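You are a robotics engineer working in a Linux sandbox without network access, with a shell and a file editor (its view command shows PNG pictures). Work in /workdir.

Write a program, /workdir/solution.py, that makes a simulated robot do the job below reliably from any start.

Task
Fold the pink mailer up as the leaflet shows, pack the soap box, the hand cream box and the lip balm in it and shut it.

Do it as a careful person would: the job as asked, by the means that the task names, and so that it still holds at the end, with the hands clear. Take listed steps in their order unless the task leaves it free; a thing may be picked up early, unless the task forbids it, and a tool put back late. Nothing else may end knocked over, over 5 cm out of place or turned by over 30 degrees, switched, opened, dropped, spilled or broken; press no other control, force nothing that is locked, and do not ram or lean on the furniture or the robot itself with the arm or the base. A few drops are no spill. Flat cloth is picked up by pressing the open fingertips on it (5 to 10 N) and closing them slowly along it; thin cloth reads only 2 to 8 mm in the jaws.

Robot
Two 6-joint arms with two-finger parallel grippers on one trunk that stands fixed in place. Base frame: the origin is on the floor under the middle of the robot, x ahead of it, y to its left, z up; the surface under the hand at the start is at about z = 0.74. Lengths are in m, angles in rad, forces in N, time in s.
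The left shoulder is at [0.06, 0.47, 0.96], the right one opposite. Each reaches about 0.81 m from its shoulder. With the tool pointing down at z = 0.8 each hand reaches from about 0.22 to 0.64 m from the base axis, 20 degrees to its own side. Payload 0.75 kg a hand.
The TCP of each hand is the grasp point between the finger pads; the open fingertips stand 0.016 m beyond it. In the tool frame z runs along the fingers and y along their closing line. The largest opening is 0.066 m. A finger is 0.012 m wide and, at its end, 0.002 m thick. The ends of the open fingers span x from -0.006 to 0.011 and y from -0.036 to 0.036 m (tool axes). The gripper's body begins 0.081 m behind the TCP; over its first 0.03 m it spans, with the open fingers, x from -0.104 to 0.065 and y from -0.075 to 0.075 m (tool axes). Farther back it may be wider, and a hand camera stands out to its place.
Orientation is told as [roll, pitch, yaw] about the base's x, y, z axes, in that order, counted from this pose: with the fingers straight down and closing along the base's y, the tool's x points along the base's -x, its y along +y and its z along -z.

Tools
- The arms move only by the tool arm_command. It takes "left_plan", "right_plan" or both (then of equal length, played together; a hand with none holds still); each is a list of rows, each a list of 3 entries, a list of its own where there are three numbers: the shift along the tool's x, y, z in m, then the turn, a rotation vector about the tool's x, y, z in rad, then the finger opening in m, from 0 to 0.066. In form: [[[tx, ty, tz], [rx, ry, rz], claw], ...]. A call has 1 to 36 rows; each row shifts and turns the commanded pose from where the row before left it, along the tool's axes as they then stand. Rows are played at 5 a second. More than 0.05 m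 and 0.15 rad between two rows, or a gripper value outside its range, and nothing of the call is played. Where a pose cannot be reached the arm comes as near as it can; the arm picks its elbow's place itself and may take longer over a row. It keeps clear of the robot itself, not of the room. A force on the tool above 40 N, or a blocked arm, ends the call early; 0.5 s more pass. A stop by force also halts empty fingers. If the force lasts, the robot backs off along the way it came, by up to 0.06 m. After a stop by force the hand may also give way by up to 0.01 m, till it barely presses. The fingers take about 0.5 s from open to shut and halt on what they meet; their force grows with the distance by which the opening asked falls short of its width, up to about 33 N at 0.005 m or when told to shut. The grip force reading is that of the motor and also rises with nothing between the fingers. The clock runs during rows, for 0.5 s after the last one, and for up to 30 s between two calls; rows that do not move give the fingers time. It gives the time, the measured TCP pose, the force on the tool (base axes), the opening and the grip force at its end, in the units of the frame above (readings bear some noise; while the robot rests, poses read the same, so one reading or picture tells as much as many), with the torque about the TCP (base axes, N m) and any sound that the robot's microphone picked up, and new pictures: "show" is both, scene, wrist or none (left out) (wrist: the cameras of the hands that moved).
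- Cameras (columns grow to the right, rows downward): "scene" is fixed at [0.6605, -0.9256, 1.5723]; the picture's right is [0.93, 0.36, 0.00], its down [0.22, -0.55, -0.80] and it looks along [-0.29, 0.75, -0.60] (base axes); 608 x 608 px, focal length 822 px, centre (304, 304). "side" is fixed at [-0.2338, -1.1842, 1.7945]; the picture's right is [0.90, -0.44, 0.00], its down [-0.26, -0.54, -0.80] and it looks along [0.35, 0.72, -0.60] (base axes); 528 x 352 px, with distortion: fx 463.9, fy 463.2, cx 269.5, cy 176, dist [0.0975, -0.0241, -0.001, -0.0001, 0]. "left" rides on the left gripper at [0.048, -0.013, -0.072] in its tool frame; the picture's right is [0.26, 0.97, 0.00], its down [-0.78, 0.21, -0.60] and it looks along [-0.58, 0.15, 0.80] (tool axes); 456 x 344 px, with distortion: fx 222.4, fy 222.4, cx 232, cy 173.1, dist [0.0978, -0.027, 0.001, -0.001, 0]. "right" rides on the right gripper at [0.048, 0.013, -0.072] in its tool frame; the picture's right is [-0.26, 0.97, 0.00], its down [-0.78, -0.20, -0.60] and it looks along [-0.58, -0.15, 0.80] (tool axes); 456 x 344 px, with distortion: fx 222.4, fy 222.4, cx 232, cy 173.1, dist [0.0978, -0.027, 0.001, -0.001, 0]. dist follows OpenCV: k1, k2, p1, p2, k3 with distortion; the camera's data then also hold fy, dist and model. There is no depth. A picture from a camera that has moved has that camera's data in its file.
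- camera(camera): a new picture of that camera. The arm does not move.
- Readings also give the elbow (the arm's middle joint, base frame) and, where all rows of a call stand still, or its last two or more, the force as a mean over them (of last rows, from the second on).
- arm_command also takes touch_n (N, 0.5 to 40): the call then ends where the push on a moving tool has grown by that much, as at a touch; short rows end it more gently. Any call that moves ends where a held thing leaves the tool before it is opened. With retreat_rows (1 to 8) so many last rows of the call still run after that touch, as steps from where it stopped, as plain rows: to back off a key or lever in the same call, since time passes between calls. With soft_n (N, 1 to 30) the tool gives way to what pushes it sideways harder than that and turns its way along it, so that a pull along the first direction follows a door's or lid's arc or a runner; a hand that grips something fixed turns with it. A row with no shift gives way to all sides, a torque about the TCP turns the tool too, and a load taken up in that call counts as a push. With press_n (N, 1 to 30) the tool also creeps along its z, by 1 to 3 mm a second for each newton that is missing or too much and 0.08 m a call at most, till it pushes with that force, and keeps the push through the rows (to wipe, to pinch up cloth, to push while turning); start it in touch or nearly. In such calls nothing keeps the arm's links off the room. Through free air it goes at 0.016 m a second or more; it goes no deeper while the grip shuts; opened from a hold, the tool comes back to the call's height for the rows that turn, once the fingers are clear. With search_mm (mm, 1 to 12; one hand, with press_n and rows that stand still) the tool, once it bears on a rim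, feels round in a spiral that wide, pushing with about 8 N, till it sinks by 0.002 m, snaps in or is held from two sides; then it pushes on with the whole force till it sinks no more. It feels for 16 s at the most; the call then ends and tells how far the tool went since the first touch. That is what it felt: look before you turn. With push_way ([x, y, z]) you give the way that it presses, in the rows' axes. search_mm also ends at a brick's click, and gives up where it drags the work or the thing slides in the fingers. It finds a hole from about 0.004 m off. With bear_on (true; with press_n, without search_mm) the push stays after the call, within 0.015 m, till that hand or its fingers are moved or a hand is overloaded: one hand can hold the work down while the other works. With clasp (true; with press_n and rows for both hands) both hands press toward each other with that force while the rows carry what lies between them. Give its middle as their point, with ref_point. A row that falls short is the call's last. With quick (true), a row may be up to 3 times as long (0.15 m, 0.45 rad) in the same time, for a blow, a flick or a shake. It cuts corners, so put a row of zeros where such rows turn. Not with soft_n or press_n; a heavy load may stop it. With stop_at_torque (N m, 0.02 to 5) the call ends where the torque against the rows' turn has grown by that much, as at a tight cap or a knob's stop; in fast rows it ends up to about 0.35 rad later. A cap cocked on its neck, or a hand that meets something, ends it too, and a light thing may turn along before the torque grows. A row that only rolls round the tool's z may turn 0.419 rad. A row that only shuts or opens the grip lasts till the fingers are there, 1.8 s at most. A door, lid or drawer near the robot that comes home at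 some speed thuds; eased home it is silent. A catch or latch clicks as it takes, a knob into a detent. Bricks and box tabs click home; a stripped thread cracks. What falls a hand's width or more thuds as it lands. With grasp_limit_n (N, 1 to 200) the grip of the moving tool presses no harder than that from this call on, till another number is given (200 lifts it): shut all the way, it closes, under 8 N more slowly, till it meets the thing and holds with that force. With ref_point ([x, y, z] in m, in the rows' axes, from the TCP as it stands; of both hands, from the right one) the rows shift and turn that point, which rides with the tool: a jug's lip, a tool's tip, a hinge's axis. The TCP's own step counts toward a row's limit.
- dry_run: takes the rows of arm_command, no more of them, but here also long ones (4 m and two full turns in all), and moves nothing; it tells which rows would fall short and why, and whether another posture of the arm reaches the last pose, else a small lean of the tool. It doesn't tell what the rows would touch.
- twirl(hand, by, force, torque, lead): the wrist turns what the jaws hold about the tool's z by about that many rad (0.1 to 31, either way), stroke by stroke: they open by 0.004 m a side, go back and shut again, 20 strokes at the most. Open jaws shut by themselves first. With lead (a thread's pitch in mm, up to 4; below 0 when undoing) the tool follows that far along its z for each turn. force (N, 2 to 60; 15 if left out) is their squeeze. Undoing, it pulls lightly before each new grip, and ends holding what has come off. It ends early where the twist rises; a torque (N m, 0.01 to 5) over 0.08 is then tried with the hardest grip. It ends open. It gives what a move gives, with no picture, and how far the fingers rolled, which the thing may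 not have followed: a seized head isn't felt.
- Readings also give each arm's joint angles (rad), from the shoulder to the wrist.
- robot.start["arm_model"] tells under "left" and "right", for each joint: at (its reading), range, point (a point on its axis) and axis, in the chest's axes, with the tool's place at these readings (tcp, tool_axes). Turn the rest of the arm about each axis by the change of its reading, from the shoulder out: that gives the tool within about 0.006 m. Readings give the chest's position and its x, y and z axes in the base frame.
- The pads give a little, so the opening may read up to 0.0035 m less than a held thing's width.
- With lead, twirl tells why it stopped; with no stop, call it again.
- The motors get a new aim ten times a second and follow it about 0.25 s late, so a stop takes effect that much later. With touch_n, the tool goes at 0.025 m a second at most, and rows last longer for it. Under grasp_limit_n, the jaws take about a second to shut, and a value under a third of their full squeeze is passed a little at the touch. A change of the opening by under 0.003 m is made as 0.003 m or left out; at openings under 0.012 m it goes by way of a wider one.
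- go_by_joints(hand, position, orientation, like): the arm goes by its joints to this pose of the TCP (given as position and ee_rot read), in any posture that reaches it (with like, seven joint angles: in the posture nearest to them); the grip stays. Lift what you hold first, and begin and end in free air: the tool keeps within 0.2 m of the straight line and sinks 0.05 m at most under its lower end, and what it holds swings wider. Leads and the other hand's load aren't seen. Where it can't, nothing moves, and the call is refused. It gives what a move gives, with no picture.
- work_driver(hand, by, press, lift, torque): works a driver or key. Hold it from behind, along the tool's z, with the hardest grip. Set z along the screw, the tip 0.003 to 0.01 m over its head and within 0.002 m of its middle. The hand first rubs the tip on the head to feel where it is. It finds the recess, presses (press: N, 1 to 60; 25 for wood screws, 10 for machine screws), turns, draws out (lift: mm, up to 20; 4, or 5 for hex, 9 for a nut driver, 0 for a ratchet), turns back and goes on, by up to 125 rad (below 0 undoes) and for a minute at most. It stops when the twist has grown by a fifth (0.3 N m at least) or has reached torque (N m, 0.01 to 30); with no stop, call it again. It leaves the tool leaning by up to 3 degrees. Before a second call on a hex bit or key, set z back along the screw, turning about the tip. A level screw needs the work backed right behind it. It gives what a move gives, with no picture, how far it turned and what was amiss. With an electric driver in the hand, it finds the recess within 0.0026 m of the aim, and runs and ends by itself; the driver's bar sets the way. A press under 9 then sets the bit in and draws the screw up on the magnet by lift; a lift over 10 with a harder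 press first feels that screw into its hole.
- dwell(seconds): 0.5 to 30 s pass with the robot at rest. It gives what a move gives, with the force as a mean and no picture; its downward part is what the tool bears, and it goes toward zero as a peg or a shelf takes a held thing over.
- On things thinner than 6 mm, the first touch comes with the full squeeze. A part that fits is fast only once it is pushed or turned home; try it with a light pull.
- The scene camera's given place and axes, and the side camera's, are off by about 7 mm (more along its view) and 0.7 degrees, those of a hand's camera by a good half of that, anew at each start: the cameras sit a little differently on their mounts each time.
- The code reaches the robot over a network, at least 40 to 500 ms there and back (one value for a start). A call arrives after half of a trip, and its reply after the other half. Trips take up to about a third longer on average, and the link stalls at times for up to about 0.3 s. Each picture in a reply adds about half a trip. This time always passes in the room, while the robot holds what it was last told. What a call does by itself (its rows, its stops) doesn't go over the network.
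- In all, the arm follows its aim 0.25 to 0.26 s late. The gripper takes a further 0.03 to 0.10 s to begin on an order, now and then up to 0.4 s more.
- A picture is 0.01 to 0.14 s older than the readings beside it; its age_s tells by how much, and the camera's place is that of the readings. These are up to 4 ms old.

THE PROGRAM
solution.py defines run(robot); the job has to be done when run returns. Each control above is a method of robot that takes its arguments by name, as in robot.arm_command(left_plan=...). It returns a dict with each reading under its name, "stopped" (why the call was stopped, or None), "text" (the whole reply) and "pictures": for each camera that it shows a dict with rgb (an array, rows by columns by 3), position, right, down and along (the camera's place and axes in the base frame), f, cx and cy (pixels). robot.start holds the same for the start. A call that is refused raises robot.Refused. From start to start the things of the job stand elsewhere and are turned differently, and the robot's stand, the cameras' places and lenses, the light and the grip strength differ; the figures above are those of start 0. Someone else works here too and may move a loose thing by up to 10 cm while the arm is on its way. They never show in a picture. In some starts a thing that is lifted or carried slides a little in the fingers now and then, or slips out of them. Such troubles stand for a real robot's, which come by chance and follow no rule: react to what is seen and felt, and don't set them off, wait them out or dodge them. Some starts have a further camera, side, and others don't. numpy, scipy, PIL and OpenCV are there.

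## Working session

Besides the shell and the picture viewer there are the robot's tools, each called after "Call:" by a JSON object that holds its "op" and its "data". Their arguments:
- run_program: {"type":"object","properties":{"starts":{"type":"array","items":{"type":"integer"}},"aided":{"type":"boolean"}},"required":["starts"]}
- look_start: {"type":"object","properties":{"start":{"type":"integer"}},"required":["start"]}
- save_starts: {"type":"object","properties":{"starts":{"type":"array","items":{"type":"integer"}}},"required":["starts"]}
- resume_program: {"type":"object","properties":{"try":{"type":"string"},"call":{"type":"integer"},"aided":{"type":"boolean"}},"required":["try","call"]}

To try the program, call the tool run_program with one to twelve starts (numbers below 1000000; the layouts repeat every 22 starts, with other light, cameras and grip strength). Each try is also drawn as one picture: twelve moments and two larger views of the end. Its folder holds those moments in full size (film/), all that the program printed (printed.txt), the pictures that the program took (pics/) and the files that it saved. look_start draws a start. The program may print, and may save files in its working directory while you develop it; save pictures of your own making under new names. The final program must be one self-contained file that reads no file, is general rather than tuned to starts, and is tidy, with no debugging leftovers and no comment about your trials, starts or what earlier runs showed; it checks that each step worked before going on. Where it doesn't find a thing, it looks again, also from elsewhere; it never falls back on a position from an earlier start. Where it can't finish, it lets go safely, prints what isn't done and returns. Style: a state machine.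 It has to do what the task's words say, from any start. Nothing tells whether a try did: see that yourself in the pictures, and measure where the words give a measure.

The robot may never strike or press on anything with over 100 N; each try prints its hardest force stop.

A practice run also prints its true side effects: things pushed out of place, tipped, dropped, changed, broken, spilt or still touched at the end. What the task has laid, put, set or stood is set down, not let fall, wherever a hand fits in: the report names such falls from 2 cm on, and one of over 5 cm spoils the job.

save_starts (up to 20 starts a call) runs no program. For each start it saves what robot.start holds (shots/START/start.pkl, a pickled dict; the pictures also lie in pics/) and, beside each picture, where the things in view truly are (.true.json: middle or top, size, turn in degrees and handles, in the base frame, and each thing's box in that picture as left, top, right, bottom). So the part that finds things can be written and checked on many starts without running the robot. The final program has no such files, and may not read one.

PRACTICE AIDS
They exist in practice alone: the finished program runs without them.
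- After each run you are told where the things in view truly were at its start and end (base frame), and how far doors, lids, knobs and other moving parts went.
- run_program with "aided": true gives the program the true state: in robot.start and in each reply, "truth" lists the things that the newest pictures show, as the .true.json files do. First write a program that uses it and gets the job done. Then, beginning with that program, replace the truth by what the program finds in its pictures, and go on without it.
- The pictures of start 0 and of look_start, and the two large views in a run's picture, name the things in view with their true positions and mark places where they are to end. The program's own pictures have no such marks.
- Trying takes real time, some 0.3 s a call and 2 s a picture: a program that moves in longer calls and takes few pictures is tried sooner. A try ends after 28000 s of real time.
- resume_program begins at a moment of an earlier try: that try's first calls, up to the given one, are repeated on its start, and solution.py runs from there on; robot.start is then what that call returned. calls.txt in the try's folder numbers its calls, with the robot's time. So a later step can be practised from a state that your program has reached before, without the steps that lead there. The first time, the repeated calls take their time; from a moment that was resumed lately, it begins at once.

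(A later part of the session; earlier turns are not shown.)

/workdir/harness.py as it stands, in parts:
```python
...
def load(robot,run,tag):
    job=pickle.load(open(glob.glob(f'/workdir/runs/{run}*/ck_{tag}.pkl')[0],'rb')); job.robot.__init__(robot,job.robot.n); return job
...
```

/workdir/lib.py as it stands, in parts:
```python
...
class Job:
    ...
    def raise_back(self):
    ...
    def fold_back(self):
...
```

```bash
cd /workdir && ls && wc -l src/*.py harness.py dry.py && cat src/a_head.py src/b_model.py
```

```text
__pycache__
build.py
dev.py
dry.py
geo.py
harness.py
last.sh
lib.py
mont.py
pics
runs
shots
solution.py
src
start0
t1.py
t2.py
t3.py
t4.py
t5.py
t6.py
t7.py
t8.py
v
viz.py
   38 src/a_head.py
   89 src/b_model.py
  202 src/c_vision.py
  207 src/d_arm.py
  104 src/e_eyes.py
  117 src/f_job.py
    1 src/z_dev.py
   33 harness.py
   33 dry.py
  824 total
from typing import NamedTuple

import cv2
import numpy as np
from scipy.optimize import least_squares
from scipy.spatial.transform import Rotation

TABLE = 0.74
SIDE = {'left': 1, 'right': -1}
DOWN = np.diag([-1.0, 1.0, -1.0])


def vec(*values):
    return np.array(values, float)


def unit(a):
    return np.asarray(a, float) / np.linalg.norm(a)


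def turn(rotvec):
    return cv2.Rodrigues(np.asarray(rotvec, float))[0]


def rotvec_of(matrix):
    return Rotation.from_matrix(matrix).as_rotvec()


def rx(degrees):
    return turn(vec(np.radians(degrees), 0, 0))


def ry(degrees):
    return turn(vec(0, np.radians(degrees), 0))


def rz(degrees):
    return turn(vec(0, 0, np.radians(degrees)))
# ---------------------------------------------------------------- shapes
# Mailer frame: origin on the table under the middle of the base, u toward the
# lid, v to the left, w up. Outlines and places in this frame are in mm.

CARD = 3.0
HALF_DEPTH, HALF_WIDTH, HEIGHT = 56.5, 98.3, 63.0


class Plate:
    """A prism: its outline, and points along the rims of both faces with the rims' directions (m)."""

    def __init__(self, outline, thickness):
        self.outline = np.array([(u, v, 0) for u, v in outline]) / 1000
        self.half = vec(0, 0, thickness / 2000)
        points, ways = [], []
        for a, b in zip(self.outline, np.roll(self.outline, -1, axis=0)):
            count = max(1, round(np.linalg.norm(b - a) / 0.004))
            points += [a + (b - a) * (i + 0.5) / count for i in range(count)]
            ways += [unit(b - a)] * count
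        self.rim, self.ways = np.vstack([points + self.half, points - self.half]), np.vstack([ways, ways])


def mirrored(half):
    return half + [(u, -v) for u, v in half[::-1]]


def make_panels():
    """name: (parent, point on the hinge, hinge axis, plate), all on the flat blank"""
    panels = {
        'base': (None, (0, 0), (1, 0), mirrored([(-56.5, 98.3), (56.5, 98.3)])),
        'front': ('base', (-56.5, 0), (0, 1), mirrored([(-109, 3), (-112, 8), (-119, 10), (-119, 95), (-56.5, 95)])),
        'back': ('base', (56.5, 0), (0, -1), mirrored([(56.5, 95), (119.4, 95)])),
        'lid': ('back', (119.4, 0), (0, -1), mirrored([(119.4, 87.5), (229.1, 87.5)])),
        'tuck': ('lid', (229.1, 0), (0, -1), mirrored([(229.1, 86), (266, 86), (273, 84.6), (279, 80.7),
                                                      (283, 75), (284.5, 68)])),
    }
    ear = [(60, 95), (60, 142), (63, 145), (103, 145), (116, 122), (118, 95)]
    sides = {
        'front ear': ('front', 95, [(-u, v) for u, v in ear]),
        'back ear': ('back', 95, ear),
        'outer': ('base', 98.3, [(-56.5, 98.3), (-56.5, 161.3), (56.5, 161.3), (56.5, 98.3)]),
        'top': ('{} outer', 161.3, [(-53, 161.3), (-53, 168.3), (53, 168.3), (53, 161.3)]),
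        'inner': ('{} top', 168.3, [(-53, 168.3), (-50.5, 229), (-39, 229), (-38, 232), (-22, 232), (-21, 229),
                                    (21, 229), (22, 232), (38, 232), (39, 229), (50.5, 229), (53, 168.3)]),
        'wing': ('lid', 87.5, [(121, 87.5), (123, 98), (131, 111), (145, 124), (170, 140), (199, 141), (220, 87.5)]),
    }
    for hand, s in SIDE.items():
        for name, (parent, v0, outline) in sides.items():
            panels[f'{hand} {name}'] = (parent.format(hand), (0, s * v0), (s, 0), [(u, s * v) for u, v in outline])
    return {name: (parent, vec(*point, 0) / 1000, vec(*axis, 0), Plate(outline, CARD))
            for name, (parent, point, axis, outline) in panels.items()}


PANELS = make_panels()


class Mailer:
    """Where the mailer lies (x, y in m, yaw in degrees) and how far each crease is folded (degrees)."""
    name = 'mailer'

    def __init__(self, x, y, yaw, folds=None):
        self.x, self.y, self.yaw = x, y, yaw
        self.folds = dict.fromkeys(PANELS, 0.0) | (folds or {})
        self.origin, self.axes = vec(x, y, TABLE), rz(yaw)

    def moved(self, x, y, yaw):
        return Mailer(self.x + x, self.y + y, self.yaw + yaw, self.folds)

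    def folded(self, folds):
        return Mailer(self.x, self.y, self.yaw, self.folds | folds)

    def point(self, u, v, w):
        return self.origin + self.axes @ vec(u, v, w) / 1000

    def local(self, point):
        return (point - self.origin) @ self.axes * 1000

    def frames(self):
        """For each panel (R, t), which carry its place on the flat blank into the base frame."""
        out = {'base': (self.axes, self.point(0, 0, CARD / 2))}
        for name, (parent, point, axis, _) in PANELS.items():
            if parent:
                R, t = out[parent]
                fold = turn(axis * np.radians(self.folds[name]))
                out[name] = R @ fold, t + R @ (point - fold @ point)
        return out

    def plates(self):
        return [(PANELS[name][3], R, t) for name, (R, t) in self.frames().items()]
```

```bash
cd /workdir && cat src/d_arm.py src/e_eyes.py
```

```text
# ---------------------------------------------------------------- the arms

OPEN = 0.066
JOINTS = [0, 1, 3, 4, 5, 6]
STIFFNESS = vec(90, 230, 250, 45, 85, 15)


def tool_axes(toward_wrist, closing):
    """The tool's axes, from the direction of the wrist as seen from the fingertips and the rough closing line."""
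    z = -unit(toward_wrist)
    x = unit(np.cross(closing, z))
    return np.column_stack([x, np.cross(z, x), z])


class Aim(NamedTuple):
    """A true pose of a hand, told by a fingertip: that on the tool's +y or -y side, or (0) the point between them.

    push is the force (N, base axes) that the fingertip is to exert there.
    """
    point: np.ndarray
    axes: np.ndarray
    gap: float
    finger: int = 0
    push: np.ndarray = vec(0, 0, 0)

    @property
    def tcp(self):
        return self.point - self.axes @ vec(0.004, self.finger * self.gap / 2, 0.016)

    def told_by(self, finger):
        return self._replace(point=self.point + self.axes[:, 1] * (finger - self.finger) * self.gap / 2, finger=finger)

    def shifted(self, shift):
        return self._replace(point=self.point + shift)

    def toward(self, other, share):
        start = self.told_by(other.finger)
        return Aim(start.point + (other.point - start.point) * share,
                   turn(rotvec_of(other.axes @ start.axes.T) * share) @ start.axes,
                   start.gap + (other.gap - start.gap) * share, other.finger,
                   start.push + (other.push - start.push) * share)


class Arm:
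    """One arm: its kinematics, the errors of its readings, and the lead that makes up for its joints' friction."""

    def __init__(self, hand, start):
        self.hand, self.side = hand, SIDE[hand]
        model = start['arm_model'][hand]
        chest, frame = np.array(start['chest position']), np.array(start['chest axes'])
        self.rest = np.array(model['at'])[JOINTS]
        self.limits = np.array(model['range'])[JOINTS].T
        self.pivots = chest + np.array(model['point'])[JOINTS] @ frame
        self.hinges = np.array([unit(axis) for axis in np.array(model['axis'])[JOINTS] @ frame])
        self.rest_tcp = chest + np.array(model['tcp']) @ frame
        self.rest_axes = Rotation.from_matrix((np.array(model['tool_axes']) @ frame).T).as_matrix()
        self.offsets, self.calibrated, self.mount = np.zeros(6), np.zeros(6), np.zeros(6)
        self.band, self.sag = np.radians([0.3, 0.6, 0.5, 0.35, 0.3, 0.4]), np.zeros(6)
        self.note(start)
        self.halt(self.gap)

    def note(self, reply):
        self.joints = np.array(reply[f'{self.hand}_joint angles'])[JOINTS]
        self.gap = float(np.clip(reply[f'{self.hand}_finger_gap'], 0, OPEN))
        self.force = np.array(reply[f'{self.hand}_wrist_force'])

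    def halt(self, gap):
        """Takes the pose that is read for the one that was commanded."""
        self.sent, self.wanted = self.joints.copy(), self.joints.copy()
        self.drift, self.trim, self.load = np.zeros(6), np.zeros(6), np.zeros(6)
        self.aim = self.where()._replace(gap=gap)

    def set_offsets(self, offsets):
        """Takes new errors for the joints' readings; the hand stays where it is."""
        self.offsets = offsets
        tcp, axes, _ = self.forward(self.wanted + offsets)
        self.aim = Aim(tcp + axes @ vec(0.004, 0, 0.016), axes, self.aim.gap, 0, self.aim.push).told_by(self.aim.finger)

    def forward(self, joints):
        """The TCP's place and axes, and their Jacobian."""
        R, t, hinges, pivots = np.eye(3), np.zeros(3), [], []
        for hinge, pivot, angle in zip(self.hinges, self.pivots, joints - self.rest):
            hinges.append(R @ hinge)
            pivots.append(R @ pivot + t)
            step = turn(hinges[-1] * angle)
            R, t = step @ R, step @ (t - pivots[-1]) + pivots[-1]
        tcp = R @ self.rest_tcp + t
        return tcp, R @ self.rest_axes, np.hstack([np.cross(hinges, tcp - np.array(pivots)), hinges]).T

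    def inverse(self, aim, joints):
        """The readings, near the given ones, at which the hand truly stands at the aim, or as near as it comes."""
        low, high = self.limits + vec(0.05, -0.05)[:, None]
        low[2] = 0.3
        for _ in range(12):
            tcp, axes, jacobian = self.forward(joints + self.offsets)
            scale = vec(1, 1, 1, 0.1, 0.1, 0.1)
            miss, jacobian = np.r_[aim.tcp - tcp, rotvec_of(aim.axes @ axes.T)] * scale, jacobian * scale[:, None]
            if np.linalg.norm(miss) < 1e-4:
                break
            step = np.linalg.solve(jacobian.T @ jacobian + 2e-5 * np.eye(6), jacobian.T @ miss)
            if joints[2] + step[2] < low[2]:
                jacobian[:, 2] = 0
                step = np.linalg.solve(jacobian.T @ jacobian + 2e-4 * np.eye(6), jacobian.T @ miss)
            joints = np.clip(joints + step, low, high)
        return joints

    def where(self, finger=0):
        """Where the hand truly is."""
        tcp, axes, _ = self.forward(self.joints + self.offsets)
        return Aim(tcp + axes @ vec(0.004, finger * self.gap / 2, 0.016), axes, self.gap, finger)

    def lag(self):
        """From the hand to its aim."""
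        return self.aim.tcp - self.where().tcp

    def row(self, aim):
        """The row that carries the command on to the aim."""
        joints = self.inverse(aim, self.wanted)
        load = self.forward(joints)[2].T @ np.r_[aim.push, np.cross(aim.point - aim.tcp, aim.push)] / STIFFNESS
        self.drift = np.clip(self.drift + (joints + load - self.wanted - self.load) / np.radians(0.15), -1, 1)
        self.trim *= np.exp(-np.abs(joints - self.wanted) / 0.05)
        before, axes, _ = self.forward(self.sent)
        self.aim, self.wanted, self.load = aim, joints, load
        self.sent = joints + load + self.sag + self.band * self.drift + self.trim
        after, new_axes, _ = self.forward(self.sent)
        return [((after - before) @ axes).tolist(), rotvec_of(axes.T @ new_axes).tolist(),
                float(np.clip(aim.gap, 0, OPEN))]

    def learn_friction(self):
        """After a move through free air: how far the joints trail."""
        miss = np.clip(self.wanted + self.trim - self.joints, -0.01, 0.01) * (np.abs(self.drift) > 0.99)
        self.sag += 0.1 * miss
        self.band = np.clip(self.band + 0.15 * miss * self.drift, 0.002, 0.03)

    def correct(self):
        """Sets the next row to take up what is left between the hand and its aim."""
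        miss = self.wanted - self.joints
        way = np.where(np.abs(miss) > np.radians(0.06), np.sign(miss), 0)
        self.trim += np.where(way * self.drift > 0.99, miss, 0)
        self.drift = np.where(way != 0, way, self.drift)


class Blocked(Exception):
    """A hand was stopped on its way."""


class Hands:
    """Moves the two arms along straight lines between aims."""

    def __init__(self, robot):
        self.robot = robot
        self.left, self.right = Arm('left', robot.start), Arm('right', robot.start)
        self.reply = robot.start
        self.clicks = 0

    def other(self, arm):
        return self.right if arm is self.left else self.left

    def note(self, reply):
        self.reply = reply
        self.clicks += 'click' in reply['text']
        self.left.note(reply)
        self.right.note(reply)

    def play(self, paths, step=0.03, rest=0, **options):
        """Takes each arm through its aims, side by side, by at most step (m) a row; rest rows stand still."""
        stages = [dict(zip(paths, aims)) for aims in zip(*paths.values())]
        rows = {arm: [] for arm in paths}
        for stage in stages:
            starts = {arm: arm.aim.told_by(aim.finger) for arm, aim in stage.items()}
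            count = int(np.ceil(max(max(np.linalg.norm(aim.point - starts[arm].point) / step,
                                        np.linalg.norm(aim.tcp - starts[arm].tcp) / 0.033,
                                        np.linalg.norm(rotvec_of(aim.axes.T @ starts[arm].axes)) / 0.1, 1)
                                    for arm, aim in stage.items()) - 1e-6))
            for i in range(1, count + 1):
                for arm, aim in stage.items():
                    rows[arm].append(arm.row(starts[arm].toward(aim, i / count)))
        for arm, plan in rows.items():
            plan += [[[0, 0, 0], [0, 0, 0], plan[-1][2]]] * rest
        length = len(next(iter(rows.values())))
        for first in range(0, length, 36):
            plans = {f'{arm.hand}_plan': plan[first:first + 36] for arm, plan in rows.items()}
            now = {name: value for name, value in options.items() if name != 'show' or first + 36 >= length}
            self.note(self.robot.arm_command(**plans, **now))
            if self.reply['stopped']:
                for arm in paths:
                    arm.halt(plans[f'{arm.hand}_plan'][-1][2])
                raise Blocked(self.reply['stopped'])

    def go(self, arm, *aims, **options):
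        self.play({arm: aims}, **options)

    def travel(self, arm, *aims, **options):
        """A move that ends in free air."""
        self.go(arm, *aims, **options)
        arm.learn_friction()

    def settle(self, arm, tolerance=0.0012):
        """Brings a hand in free air to within the tolerance of its aim."""
        for _ in range(4):
            if np.linalg.norm(arm.lag()) < tolerance:
                break
            arm.correct()
            self.go(arm, arm.aim)

    def wait(self, seconds):
        self.note(self.robot.dwell(seconds=seconds))
# ---------------------------------------------------------------- looking

PLAY = np.radians([0.15, 0.2, 0.2, 0.7, 0.5, 0.5])


class Eyes:
    """Takes pictures and keeps the cameras' true poses."""

    def __init__(self, robot, hands):
        self.robot, self.hands = robot, hands
        self.room = {name: None for name in ('scene', 'side') if name in robot.start['pictures']}

    def from_room(self):
        views = []
        for name, pose in self.room.items():
            views.append(View(self.robot.camera(camera=name)['pictures'][name]))
            views[-1].name, views[-1].arm, views[-1].pose = name, None, pose or views[-1].given
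        return views

    def from_hand(self, arm):
        reply = self.robot.camera(camera=arm.hand)
        view = View(reply['pictures'][arm.hand])
        tcp, axes, _ = arm.forward(arm.joints)
        view.name, view.arm, view.joints, view.gap = arm.hand, arm, arm.joints, arm.gap
        view.in_tool = (view.given[0] - tcp) @ axes, axes.T @ view.given[1]
        view.pose = self.hand_camera(view, arm.offsets)
        return view

    @staticmethod
    def hand_camera(view, offsets):
        tcp, axes, _ = view.arm.forward(view.joints + offsets)
        position, turned = nudged(view.in_tool, view.arm.mount)
        return tcp + axes @ position, axes @ turned

    def calibrate(self, views, blank):
        """Measures the errors of arms and cameras against the flat blank. Gives the blank's place, or None."""
        arms = self.hands.left, self.hands.right
        for arm in arms:
            mounts = [fit_mount(view, view.in_tool, view.gap) for view in views if view.arm is arm]
            mounts = [mount for mount in mounts if mount is not None]
            if not mounts:
                return None
            arm.mount = np.median(mounts, axis=0)
        measured = []
        for view in views:
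            rough = self.hand_camera(view, view.arm.offsets) if view.arm else view.given
            sigmas = [0.012] * 3 + [0.05 if view.arm else 0.015] * 3
            reaches = (40, 30, 24, 16, 10, 6, 4, 3) if view.arm else (20, 14, 10, 6, 4, 3)
            fit = refine([view], lambda p: (blank, [nudged(rough, p)]), sigmas, reaches)
            if fit.share > 0.6 and fit.agree > 60:
                if view.arm:
                    tcp, _, jacobian = view.arm.forward(view.joints)
                    jacobian[:3] += np.cross(jacobian[3:].T, rough[0] - tcp).T
                    spread = (jacobian * PLAY ** 2) @ jacobian.T + np.diag([0.0007] * 3 + [0.002] * 3) ** 2
                else:
                    spread = np.diag([0.008] * 3 + [0.012] * 3) ** 2
                whiten = np.linalg.inv(np.linalg.cholesky(fit.covariance + spread))
                measured.append((view, nudged(rough, fit.values), whiten))
        if any(sum(view.arm is arm for view, _, _ in measured) < 3 for arm in arms):
            return None

        def carried(pose, change):
            return blank.origin + vec(*change[:2], 0) + rz(change[2]) @ (pose[0] - blank.origin), rz(change[2]) @ pose[1]

        def residuals(x):
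            offsets = dict(zip(arms, (x[3:9], x[9:15])))
            out = [x[3:] / np.radians(2)]
            for view, pose, whiten in measured:
                model = self.hand_camera(view, offsets[view.arm]) if view.arm else view.given
                seen = carried(pose, x)
                out.append(whiten @ np.r_[model[0] - seen[0], rotvec_of(model[1] @ seen[1].T)])
            for arm in arms:
                joints = np.mean([view.joints for view in views if view.arm is arm], axis=0)
                out.append(arm.forward(joints)[2][:3] @ offsets[arm] / 0.006)
            return np.concatenate(out)

        x = least_squares(residuals, np.zeros(15), loss='soft_l1', f_scale=2, x_scale='jac').x
        for arm, offsets in zip(arms, (x[3:9], x[9:15])):
            arm.calibrated = offsets
            arm.set_offsets(offsets)
        self.room.update({view.name: carried(pose, x) for view, pose, _ in measured if not view.arm})
        return blank.moved(*x[:3])

    def track(self, views, mailer, slack=0.01, folds=None):
        """Fits the mailer's place (known within slack, m) and the named folds (known within so many degrees)."""
        folds = folds or {}
        first = 3 + len(folds)

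        def state_of(p):
            changes = p[first:].reshape(-1, 6)
            poses = [self.hand_camera(view, view.arm.calibrated + change) if view.arm else nudged(view.pose, change)
                     for view, change in zip(views, changes)]
            return mailer.moved(*p[:3]).folded({name: mailer.folds[name] + d for name, d in zip(folds, p[3:])}), poses

        sigmas = [slack, slack, slack * 400, *folds.values()]
        for view in views:
            sigmas += list(PLAY) if view.arm else [0.001] * 6 if self.room[view.name] else [0.008] * 6
        fit = refine(views, state_of, sigmas, (30, 22, 16, 10, 6, 4, 3))
        found, poses = state_of(fit.values)
        for view, pose, change in zip(views, poses, fit.values[first:].reshape(-1, 6)):
            view.pose = pose
            if view.arm and fit.share > 0.6:
                view.arm.set_offsets(view.arm.calibrated + change)
        return found, fit
```

```bash
cd /workdir && cat src/c_vision.py src/f_job.py
```

```text
# ---------------------------------------------------------------- pictures

class View:
    """A picture with its camera, and maps of its colours that do not depend on the light."""

    def __init__(self, picture):
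        self.rgb = np.asarray(picture['rgb'])
        axes = np.array([picture['right'], picture['down'], picture['along']], float).T
        self.given = self.pose = np.array(picture['position'], float), Rotation.from_matrix(axes).as_matrix()
        self.focal = vec(picture['f'], picture.get('fy', picture['f']))
        self.centre = vec(picture['cx'], picture['cy'])
        self.dist = np.array(picture.get('dist', np.zeros(5)), float)
        smooth = cv2.GaussianBlur(self.rgb.astype(np.float32), (0, 0), 0.7)
        logs = np.log(smooth + 6)
        self.bright = smooth.max(axis=2) / np.percentile(smooth.max(axis=2), 90)
        self.dark = self.bright < 0.3
        magenta = logs[..., 0] + logs[..., 2] - 2 * logs[..., 1]
        warm = logs[..., 0] - logs[..., 2]
        grey = (self.bright > 0.55) & (np.abs(magenta) < 0.2) & (np.abs(warm) < 0.4)
        if grey.sum() > 500:
            magenta, warm = magenta - np.median(magenta[grey]), warm - np.median(warm[grey])
        self.magenta, self.warm = magenta, warm
        self.tints = {'mailer': np.clip(magenta / 0.38, 0, 1)}

    def project(self, points, pose=None):
        position, axes = pose or self.pose
        q = (points - position) @ axes
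        depth = np.maximum(q[..., 2], 1e-3)
        x, y = q[..., 0] / depth, q[..., 1] / depth
        k1, k2, p1, p2, k3 = self.dist
        r2 = np.minimum(x * x + y * y, 2.5)
        gain = 1 + r2 * (k1 + r2 * (k2 + r2 * k3))
        lens = np.stack([x * gain + (2 * p1 * x * y + p2 * (r2 + 2 * x * x)) * (r2 < 2.5),
                         y * gain + (2 * p2 * x * y + p1 * (r2 + 2 * y * y)) * (r2 < 2.5)], -1)
        return np.clip(lens * self.focal + self.centre, -2e4, 2e4)

    def inside(self, pixels, margin=0):
        rows, cols = self.dark.shape
        return ((pixels[..., 0] >= margin) & (pixels[..., 0] <= cols - 1 - margin)
                & (pixels[..., 1] >= margin) & (pixels[..., 1] <= rows - 1 - margin))

    def normals(self, points, ways, pose):
        """Pixels of points on lines, and the lines' normals in the picture."""
        pixels = self.project(points, pose)
        along = self.project(points + 0.001 * ways, pose) - pixels
        return pixels, along[:, ::-1] * [1, -1] / (np.linalg.norm(along, axis=1, keepdims=True) + 1e-9)

    def silhouette(self, plates, pose=None, scale=1):
        position, axes = pose or self.pose
        mask = np.zeros(np.multiply(self.dark.shape, scale), np.uint8)
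        for plate, R, t in plates:
            sides = np.roll(plate.outline, -1, axis=0) - plate.outline
            dense = (plate.outline[:, None] + sides[:, None] * np.linspace(0, 1, 8, endpoint=False)[:, None])
            for layer in np.linspace(-1, 1, 3 + round(plate.half[2] / 0.0006) // 4 * 4):
                points = (dense.reshape(-1, 3) + layer * plate.half) @ R.T + t
                points = points[(points - position) @ axes[:, 2] > 0.01]
                if len(points) > 2:
                    pixels = (self.project(points, pose) + 0.5) * scale - 0.5
                    cv2.fillPoly(mask, [np.round(pixels * 8).astype(np.int32)], 1, shift=3)
        return mask


def sample(image, pixels):
    grid = np.asarray(pixels, np.float32)
    flat = grid.reshape(-1, grid.shape[-2], 2)
    values = cv2.remap(np.asarray(image, np.float32), flat, None, cv2.INTER_LINEAR, borderMode=cv2.BORDER_REPLICATE)
    return values.reshape(grid.shape[:-1])


def nudged(pose, change):
    return pose[0] + change[:3], turn(change[3:6]) @ pose[1]


def find_steps(view, tint, blind, pixels, normals, reach):
    """Along each normal, the nearest place where the tint falls away. Gives which were found, and their pixels."""
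    steps = np.arange(-reach - 4, reach + 4.1)
    line = pixels[:, None] + steps[:, None] * normals[:, None]
    values, hidden = sample(tint, line), (sample(blind, line) > 0.5) | ~view.inside(line)

    def mean(profile, shifts):
        return sum(profile[:, 4 + k:len(steps) - 4 + k] for k in shifts) / len(shifts)

    drop = mean(values, (-3, -2, -1)) - mean(values, (1, 2, 3))
    usable = (mean(hidden * 1.0, (-4, -3, 3, 4)) == 0) & (drop > 0.45)
    score = np.where(usable, drop - 0.3 * np.abs(steps[4:-4]) / max(reach, 6), -1)
    best, rows = score.argmax(1), np.arange(len(pixels))
    window = values[rows[:, None], best[:, None] + np.arange(1, 8)]
    high, low = window[:, :2].mean(1), window[:, -2:].mean(1)
    share = np.clip((window - low[:, None]) / np.maximum(high - low, 0.2)[:, None], 0, 1)
    return score[rows, best] > 0, pixels + (steps[best + 4] + share.sum(1) - 3.5)[:, None] * normals


def robust_step(residuals, p, sigmas, reach):
    """One Gauss-Newton step on residuals in pixels, with Gaussian priors about zero.

    Gives the new parameters, their covariance and the number of residuals that agree with them.
    """
    r = residuals(p)
    jacobian = np.stack([(residuals(p + step * 0.01) - r) / 0.01 for step in np.diag(sigmas)], 1)
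    move = np.zeros(len(p))
    for scale in (reach / 2, reach / 3, reach / 4, reach / 5):
        weights = 0.3 / (1 + ((r + jacobian @ move) / max(scale, 0.8)) ** 2) ** 2 / max(scale, 1)
        normal = jacobian.T @ (jacobian * weights[:, None]) + np.eye(len(p))
        move = -np.linalg.solve(normal, jacobian.T @ (weights * r) + p / sigmas)
    agree = int((np.abs(r + jacobian @ move) < 1.5).sum())
    return p + move * sigmas, np.linalg.inv(normal) * np.outer(sigmas, sigmas), agree


def rim_points(thing):
    return np.vstack([plate.rim @ R.T + t for plate, R, t in thing.plates()])


def match_outline(view, thing, pose, reach):
    """Pairs the silhouette of a thing with the picture's edges.

    Gives the indices of the rim points, their outward normals, the pixels found and the number of points in sight.
    """
    plates, points = thing.plates(), rim_points(thing)
    pixels, normals = view.normals(points, np.vstack([plate.ways @ R.T for plate, R, _ in plates]), pose)
    across = pixels[:, None] + vec(-3, -1, 1, 3)[:, None] * normals[:, None]
    cover = sample(view.silhouette(plates, pose, 2), (across + 0.5) * 2 - 0.5) > 0.5
    outward = cover[:, :2].all(1) & ~cover[:, 2:].any(1)
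    inward = cover[:, 2:].all(1) & ~cover[:, :2].any(1)
    normals[inward] *= -1
    index = np.flatnonzero((outward | inward) & view.inside(pixels, 4) & ((points - pose[0]) @ pose[1][:, 2] > 0.02))
    if len(index) == 0:
        return index, normals[index], pixels[index], 0
    found, edges = find_steps(view, view.tints[thing.name], view.dark, pixels[index], normals[index], reach)
    in_sight = int((sample(view.dark, across[index]) < 0.5).all(1).sum())
    return index[found], normals[index][found], edges[found], in_sight


class Fit(NamedTuple):
    values: np.ndarray
    covariance: np.ndarray
    agree: int      # points of the silhouette that lie on an edge
    share: float    # their share of those in sight


def refine(views, state_of, sigmas, reaches=(24, 16, 10, 6, 4, 3)):
    """Fits parameters so that a thing's silhouette meets the pictures'.

    state_of(parameters) gives the thing and one camera pose for each view.
    """
    sigmas = np.asarray(sigmas, float)
    fit = Fit(np.zeros(len(sigmas)), np.diag(sigmas ** 2), 0, 0.0)
    for reach in reaches:
        thing, poses = state_of(fit.values)
        matches = [match_outline(view, thing, pose, reach) for view, pose in zip(views, poses)]

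        def residuals(p):
            model, cameras = state_of(p)
            points = rim_points(model)
            return np.concatenate([((view.project(points[index], pose) - edges) * normals).sum(1)
                                   for view, pose, (index, normals, edges, _) in zip(views, cameras, matches)])

        if sum(len(match[0]) for match in matches) >= 8:
            values, covariance, agree = robust_step(residuals, fit.values, sigmas, reach)
            fit = Fit(values, covariance, agree, agree / max(sum(match[3] for match in matches), 1))
    return fit


def fit_mount(view, pose, gap):
    """How a hand camera sits off its given pose (tool frame), from the outline of the fingertips; None if unseen."""
    lines = (((18.6, 8.8, -20), (11.5, -1.4, 11), 14), ((7, 0, 16), (1.2, 0, 16), 6), ((-1.3, 0, 13), (-6.9, 0, -20), 14))
    points = np.vstack([(np.linspace(a, b, n) + vec(0, gap * 500, 0)) * vec(1, s, 1) / 1000
                        for s in (1, -1) for a, b, n in lines])
    ways = np.vstack([[-s * unit(np.subtract(b, a) * vec(1, s, 1))] * n for s in (1, -1) for a, b, n in lines])
    black = np.clip((0.6 - view.bright) / 0.45, 0, 1)
    sigmas, mount, agree = vec(0.003, 0.003, 0.004, 0.007, 0.007, 0.007), np.zeros(6), 0
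    for reach in (24, 18, 12, 8, 5, 3):
        pixels, normals = view.normals(points, ways, nudged(pose, mount))
        found, edges = find_steps(view, black, black < 0, pixels, normals, reach)
        mount, _, agree = robust_step(lambda p: ((view.project(points, nudged(pose, p)) - edges) * normals).sum(1)[found],
                                      mount, sigmas, reach)
    return mount if agree > 0.8 * len(points) else None


def table_grid(height, cell):
    x, y = np.meshgrid(np.arange(0.0, 0.85, cell), np.arange(-0.6, 0.6, cell), indexing='ij')
    return np.stack([x, y, np.full_like(x, TABLE + height)], -1)


def search_blank(views):
    """The flat blank's rough place: where its outline best covers the pink that the views show on the table."""
    cell, reach = 0.005, 64
    grid = table_grid(CARD / 1000, cell)
    evidence = np.zeros(grid.shape[:2], np.float32)
    for view in views:
        pixels = view.project(grid)
        evidence += (2 * sample(view.tints['mailer'], pixels) - 1) * view.inside(pixels) * (1 - sample(view.dark, pixels))
    evidence = np.pad(np.clip(evidence, -1, 1), reach)
    best, blank = 0, None
    for yaw in range(-180, 180, 3):
        shape = np.zeros((2 * reach + 1, 2 * reach + 1), np.uint8)
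        for plate, R, t in Mailer(0, 0, yaw).plates():
            cv2.fillPoly(shape, [np.round((plate.outline @ R.T + t)[:, 1::-1] / cell + reach).astype(np.int32)], 1)
        template = (2.0 * shape - cv2.dilate(shape, np.ones((13, 13)))).astype(np.float32)
        score = cv2.matchTemplate(evidence, template, cv2.TM_CCORR) / shape.sum()
        if score.max() > best:
            best, blank = score.max(), Mailer(*grid[np.unravel_index(score.argmax(), score.shape)][:2], yaw)
    return blank if best > 0.6 else None
# ---------------------------------------------------------------- the job

class Job:
    def __init__(self, robot):
        self.robot = robot
        self.hands = Hands(robot)
        self.eyes = Eyes(robot, self.hands)
        self.left, self.right = self.hands.left, self.hands.right
        self.mailer = None

    def at(self, place, wrist, closing, gap=OPEN, finger=0, push=(0, 0, 0)):
        """An aim told in the mailer's frame (mm)."""
        return Aim(self.mailer.point(*place), self.mailer.axes @ tool_axes(wrist, closing), gap, finger,
                   self.mailer.axes @ push)

    def parked(self, arm):
        return Aim(vec(0.32, 0.3 * arm.side, 0.98), DOWN, OPEN)

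    def survey(self):
        self.mailer = search_blank([View(picture) for picture in self.robot.start['pictures'].values()])
        self.hands.play({arm: [self.parked(arm)] for arm in (self.left, self.right)})
        views = self.eyes.from_room()
        x, y = self.mailer.x, self.mailer.y
        for arm in (self.left, self.right):
            s = arm.side
            for (u, v, w), wrist, closing in (((30, 150, 170), (0.4, 0.1, 1), (0, 1, 0)),
                                              ((-20, 90, 130), (0.1, 0.6, 1), (0, 1, 0)),
                                              ((0, 90, 150), (-0.3, 0.1, 1), (s, 0, 0)),
                                              ((60, 170, 170), (0.1, 0.2, 1), (s, 0, 0))):
                axes = tool_axes(vec(1, s, 1) * wrist, closing)
                self.hands.travel(arm, Aim(vec(x, y, TABLE) + vec(u, s * v, w) / 1000, axes, OPEN))
                views.append(self.eyes.from_hand(arm))
            self.hands.travel(arm, self.parked(arm))
        self.mailer = self.eyes.calibrate(views, self.mailer)
        return views

    def on(self, panel, folds, place, wrist, closing, gap, finger=0, push=(0, 0, 0)):
        """An aim that rides on a panel: told on the flat blank, from the card's middle plane (mm)."""
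        R, t = self.mailer.folded(folds).frames()[panel]
        return Aim(R @ place / 1000 + t, R @ tool_axes(wrist, closing), gap, finger, R @ push)

    def bear(self, arm, push):
        """Aims at where the fingertip has got to, so that it exerts just the given force (mailer's axes)."""
        self.hands.go(arm, arm.aim._replace(point=arm.where(arm.aim.finger).point, push=self.mailer.axes @ push))

    def land(self, arm, aim, force):
        """Lowers a fingertip onto the surface at the aim and presses on it."""
        self.hands.travel(arm, aim.shifted(vec(0, 0, 0.008)), step=0.02)
        self.hands.settle(arm, 0.002)
        self.hands.go(arm, aim._replace(push=vec(0, 0, -5)), step=0.004)
        self.bear(arm, (0, 0, -force))

    def hold(self, arm, u, v, wrist, closing, force):
        aim = self.at((u, v, CARD), wrist, closing, 0)
        self.hands.travel(arm, arm.aim.shifted(vec(0, 0, 0.04)), aim.shifted(vec(0, 0, 0.05)))
        self.land(arm, aim, force)

    def let_go(self, arm, height=0.04):
        self.hands.go(arm, arm.aim._replace(push=vec(0, 0, 0)), arm.aim._replace(push=vec(0, 0, 0)).shifted(vec(0, 0, height)), step=0.015)

    def lift_edge(self, arm, edge, inward, width, closing, angle, lean=(0, 0, 0)):
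        """Lifts a flat flap by the friction of a fingertip on its edge, so that its crease keeps it off the table."""
        inward, up = vec(*inward, 0), vec(0, 0, 1)
        finger = -int(np.sign(np.dot(closing, inward)))
        wrist = up - 0.33 * inward
        start = self.at(vec(*edge, 0.5) - 7 * inward, wrist, closing, OPEN, finger)
        self.hands.travel(arm, start.shifted(vec(0, 0, 0.05)))
        self.land(arm, start, 2.5)
        st(self, 'landed', arm)
        height = self.mailer.local(arm.aim.point)[2]
        self.hands.go(arm, self.at(vec(*edge, height) + 2 * inward, wrist, closing, OPEN, finger, 6 * inward - 2 * up), step=0.003)
        st(self, 'at edge', arm)
        hinge = self.mailer.local(arm.where(finger).point) + width * inward
        arc = []
        for a in np.radians(np.linspace(0, angle, 8)):
            out = up * np.sin(a) - inward * np.cos(a)
            arc.append(self.at(hinge + width * out, wrist, closing, OPEN, finger, -6 * out))
        self.hands.go(arm, *arc, step=0.01, rest=5)
        st(self, 'lifted', arm)
        truth(self)
        away = arm.aim._replace(push=vec(0, 0, 0)).shifted(self.mailer.axes @ (0.015 * up - 0.01 * inward))
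        self.hands.go(arm, away, away.shifted(self.mailer.axes @ (-0.03 * inward)), step=0.015)

    def raise_back(self):
        L, R = self.left, self.right
        self.hold(R, 150, -50, (-0.35, -0.45, 1), (1, -0.8, 0), 16)
        st(self, 'hold', R)
        self.lift_edge(L, (184, 140.5), (0, -1), 53, (0, 1, 0), 65)
        truth(self)
        self.let_go(R)
        self.hold(R, 0, -200, (0, -0.38, 1), (0, 1, 0), 20)
        save(self, 'wing')

    def fold_back(self):
        L = self.left

        def wing(back, lid, fold, gap, push=0):
            aim = self.on('left wing', {'back': back, 'lid': lid, 'left wing': fold}, (180, 99, -1.5), (0, 1, 0), (0, 0, -1), gap, 1)
            return aim._replace(push=vec(0, 0, -push))

        under = wing(0, 0, 48, OPEN)
        self.hands.travel(L, under.shifted(self.mailer.axes @ vec(0, 0.05, 0.03)), under.shifted(self.mailer.axes @ vec(0, 0.05, -0.002)))
        self.hands.settle(L, 0.002)
        self.hands.go(L, under, step=0.01)
        self.hands.go(L, *[wing(0, 0, 48, gap) for gap in (0.05, 0.035, 0.02, 0.008, 0)], rest=2)
        st(self, 'pinched', L)
        truth(self)
        for states in (((15, 0, 45, 0), (30, 0, 40, 0), (45, 0, 30, 1)), ((60, 0, 22, 3), (75, -5, 15, 5), (90, -15, 10, 6)),
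                       ((105, -25, 5, 6), (120, -35, 0, 6)), ((130, -40, 0, 6), (140, -45, 0, 6))):
            self.hands.go(L, *[wing(back, lid, fold, 0, push) for back, lid, fold, push in states], step=0.01)
            st(self, f'{states[-1]}', L, self.right)
            truth(self)
        self.hands.wait(10)
        self.hands.go(L, *[wing(back, lid, 0, 0) for back, lid in ((125, -37), (110, -30), (95, -24), (85, -20))], step=0.01)
        self.hands.go(L, wing(85, -20, 0, 0.03).told_by(0).shifted(L.aim.axes[:, 1] * 0.015), rest=2)
        self.hands.go(L, L.aim.shifted(-0.07 * L.aim.axes[:, 2]))
        truth(self)
```

```bash
cd /workdir && cat harness.py dry.py build.py last.sh solution.py; cat src/z_dev.py; ls runs
```

```text
"""dev only: counts calls, logs, checkpoints, truth"""
import sys,os,pickle,copy,time,numpy as np,cv2,glob
np.set_printoptions(precision=1,suppress=True,linewidth=220)
def log(*a):
    with open('log.txt','a') as f: print(*a,file=f)
class Spy:
    def __init__(s,robot,n=0): s.r=robot; s.n=n; s.start=robot.start; s.Refused=robot.Refused; s.last=robot.start; s.truth={}
    def __getstate__(s): return {'n':s.n}
    def __getattr__(s,k):
        if k.startswith('__') or k=='r': raise AttributeError(k)
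        f=getattr(s.r,k)
        def g(**kw):
            r=f(**kw); s.n+=1; s.last=r
            if r.get('stopped'): log(f'  #{s.n} STOP',r['stopped'])
            for l in r['text'].split('\n'):
                if any(w in l for w in ('short','sound','click','heard')): log(f'  #{s.n} !',l[:200])
            if r.get('pictures'): s.truth={t['name']:t for t in r.get('truth') or []}
            return r
        return g
def save(job,tag):
    pickle.dump(job,open(f'ck_{tag}.pkl','wb')); log(f'== checkpoint {tag} call {job.robot.n} t={job.hands.reply["time_s"]}')
def load(robot,run,tag):
    job=pickle.load(open(glob.glob(f'/workdir/runs/{run}*/ck_{tag}.pkl')[0],'rb')); job.robot.__init__(robot,job.robot.n); return job
def short(n): return n.replace('pink mailer ','').replace('left ','L.').replace('right ','R.').replace(' wall','').replace('wall ','')
def truth(job,cams=('scene',)):
    T={}
    for c in cams: job.robot.camera(camera=c); T.update(job.robot.truth)
    m=T.get('pink mailer')
    log(f'  #{job.robot.n} T:',m and (m['centre'],round(m['yaw']+90),m['tilt']),', '.join(f"{short(n)} {t['now']:.0f}" for n,t in T.items() if abs(t.get('now',0))>0.9))
    return T
def st(job,tag,*arms):
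    for a in arms:
        w=a.where(a.aim.finger); log(f'#{job.robot.n} {tag}',a.hand[0],'tip',job.mailer.local(w.point),'lag',a.lag()@job.mailer.axes*1000,'F',a.force,'gap %.1f'%(a.gap*1000))
"""offline: plays Job methods with a perfect arm; reports reach, joints, clearances"""
import lib,pickle,numpy as np,harness
from lib import *
np.set_printoptions(precision=0,suppress=True,linewidth=220)
lib.st=lib.truth=lib.save=lambda *a,**k:None; lib.log=lambda *a:None
def hull(gap):
    P=[(x,s*(gap/2+y),z) for s in (1,-1) for x,y,z in ((-1,0,16),(9,0,16),(-1,2,16),(9,2,16),(-28,0,-42),(22,0,-42),(-28,24,-42),(22,24,-42))]
    P+=[(x,y,z) for x in (-32,25) for y in (-75,0,75) for z in (-66,-95)]+[(65,y,z) for y in (-30,30) for z in (-70,-100)]
    P+=[(x,y,z) for x,z in ((-104,-112),(-90,-92),(-70,-130)) for y in (-22,22)]+[(x,y,z) for x in (-30,30) for y in (-30,30) for z in (-160,-230)]
    return np.array(P)/1000
class Fake:
    def __init__(s,start): s.start=start
def make(x=.34,y=0,yaw=0,start=9):
    j=Job(Fake(pickle.load(open(f'/workdir/shots/{start}/start.pkl','rb')))); j.mailer=Mailer(x,y,yaw); H=j.hands
    def play(paths,step=.03,rest=0,**k):
        import inspect; f=[x for x in inspect.stack()[1:] if x.function not in('go','travel','play','settle')][0]
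        for arm,aims in paths.items():
            miss=0;low=1;plat=1;Q=[];sep=1
            for aim in aims:
                a0=arm.aim
                for i in range(1,9):
                    a=a0.toward(aim,i/8); arm.row(a); p,R,_=arm.forward(arm.wanted); Q.append(arm.wanted)
                    miss=max(miss,np.linalg.norm(p-a.tcp)+.1*np.linalg.norm(rotvec_of(R@a.axes.T))); P=hull(a.gap*1000)@a.axes.T+a.tcp
                    low=min(low,P[16:,2].min()-TABLE); plat=min(plat,np.maximum(P[:,0]-.18,P[:,2]-.83).min())
                    o=H.other(arm).aim; O=hull(o.gap*1000)@o.axes.T+o.tcp
                    if len(paths)==1: sep=min(sep,np.linalg.norm(P[:,None]-O[None],axis=2).min())
            arm.joints=arm.wanted.copy(); arm.gap=arm.aim.gap; Q=np.degrees(Q)
            bad=miss>.001 or low<.02 or plat<.012 or np.abs(Q[:,4]).min()<14 or sep<.035
            if bad or VERB: print('!!' if bad else '  ',f'{f.function}:{f.lineno}',arm.hand[0],'miss %.0f low %.0f plat %.0f sep %.0f'%(miss*1e3,low*1e3,plat*1e3,sep*1e3),'q',Q[-1],'min|q6| %.0f'%np.abs(Q[:,4]).min())
    H.play=play; H.wait=lambda s:None; H.settle=lambda *a,**k:None
    H.play({a:[j.parked(a)] for a in (j.left,j.right)})
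    return j
VERB=0
import glob,sys
parts=[open(f).read().rstrip('\n') for f in sorted(glob.glob('/workdir/src/[a-z]_*.py'))]
open('/workdir/lib.py','w').write('\n\n\n'.join(parts)+'\n')
#!/bin/bash
# usage: last.sh [cols] [h]  -> log and montage of the last run's pictures
D=$(ls -dt runs/*/ | head -1); echo $D; cat $D/log.txt 2>/dev/null | cut -c1-260
F=$(ls $D/pics/*.png | grep -v /000_ | tail -${3:-12}); [ -n "$F" ] && python3 mont.py v/a.png ${1:-3} ${2:-400} $F
import sys; sys.path.insert(0,'/workdir')
from lib import *
from harness import *
def run(robot):
    j=load(robot,'013','survey'); H=j.hands; L=j.left; D=[]
    for wr,cl in (((0,.3,1),(0,1,0)),((-.5,.1,1),(1,0,0))):
        A=lambda w,f=(0,0,0): j.at((60,240,w),wr,cl,0,0,f)
        H.travel(L,A(120),A(20)); H.go(L,A(1),step=.005)
        for f in ((0,0,-3),(0,0,-8),(0,0,-15),(4,0,-15),(8,0,-15),(0,0,-15),(-4,0,-15),(-8,0,-15),(0,0,-15),(0,4,-15),(0,8,-15),(0,0,-15),(0,-4,-15),(0,-8,-15),(0,0,-15),(0,0,-8),(0,0,-3)):
            H.go(L,A(1,f),rest=3); r=H.reply
            D.append((L.sent.copy(),L.joints.copy(),L.forward(L.joints)[2],np.r_[r.get('left_mean force',r['left_wrist_force']),r['left_moment']])); pickle.dump(D,open('D.pkl','wb'))
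            if len(D)<18: st(j,str(f),L)
        H.go(L,A(120))
    log(list(r))
from harness import st, truth, save, log
003_start9
004_start9
005_start9
006_start9
007_start9
008_start9
009_start9
010_start9
011_start9
012_start9
013_start9
014_start9
015_start9
016_start9
```

```bash
cd /workdir && python3 build.py && cat > solution.py <<'EOF'
import sys; sys.path.insert(0,'/workdir')
from lib import *
from harness import *
def run(robot):
    j=load(robot,'013','survey')
    for a in (j.left,j.right): a.load=np.zeros(6)
    j.raise_back(); j.fold_back()
EOF
```

```text
(no output)
```

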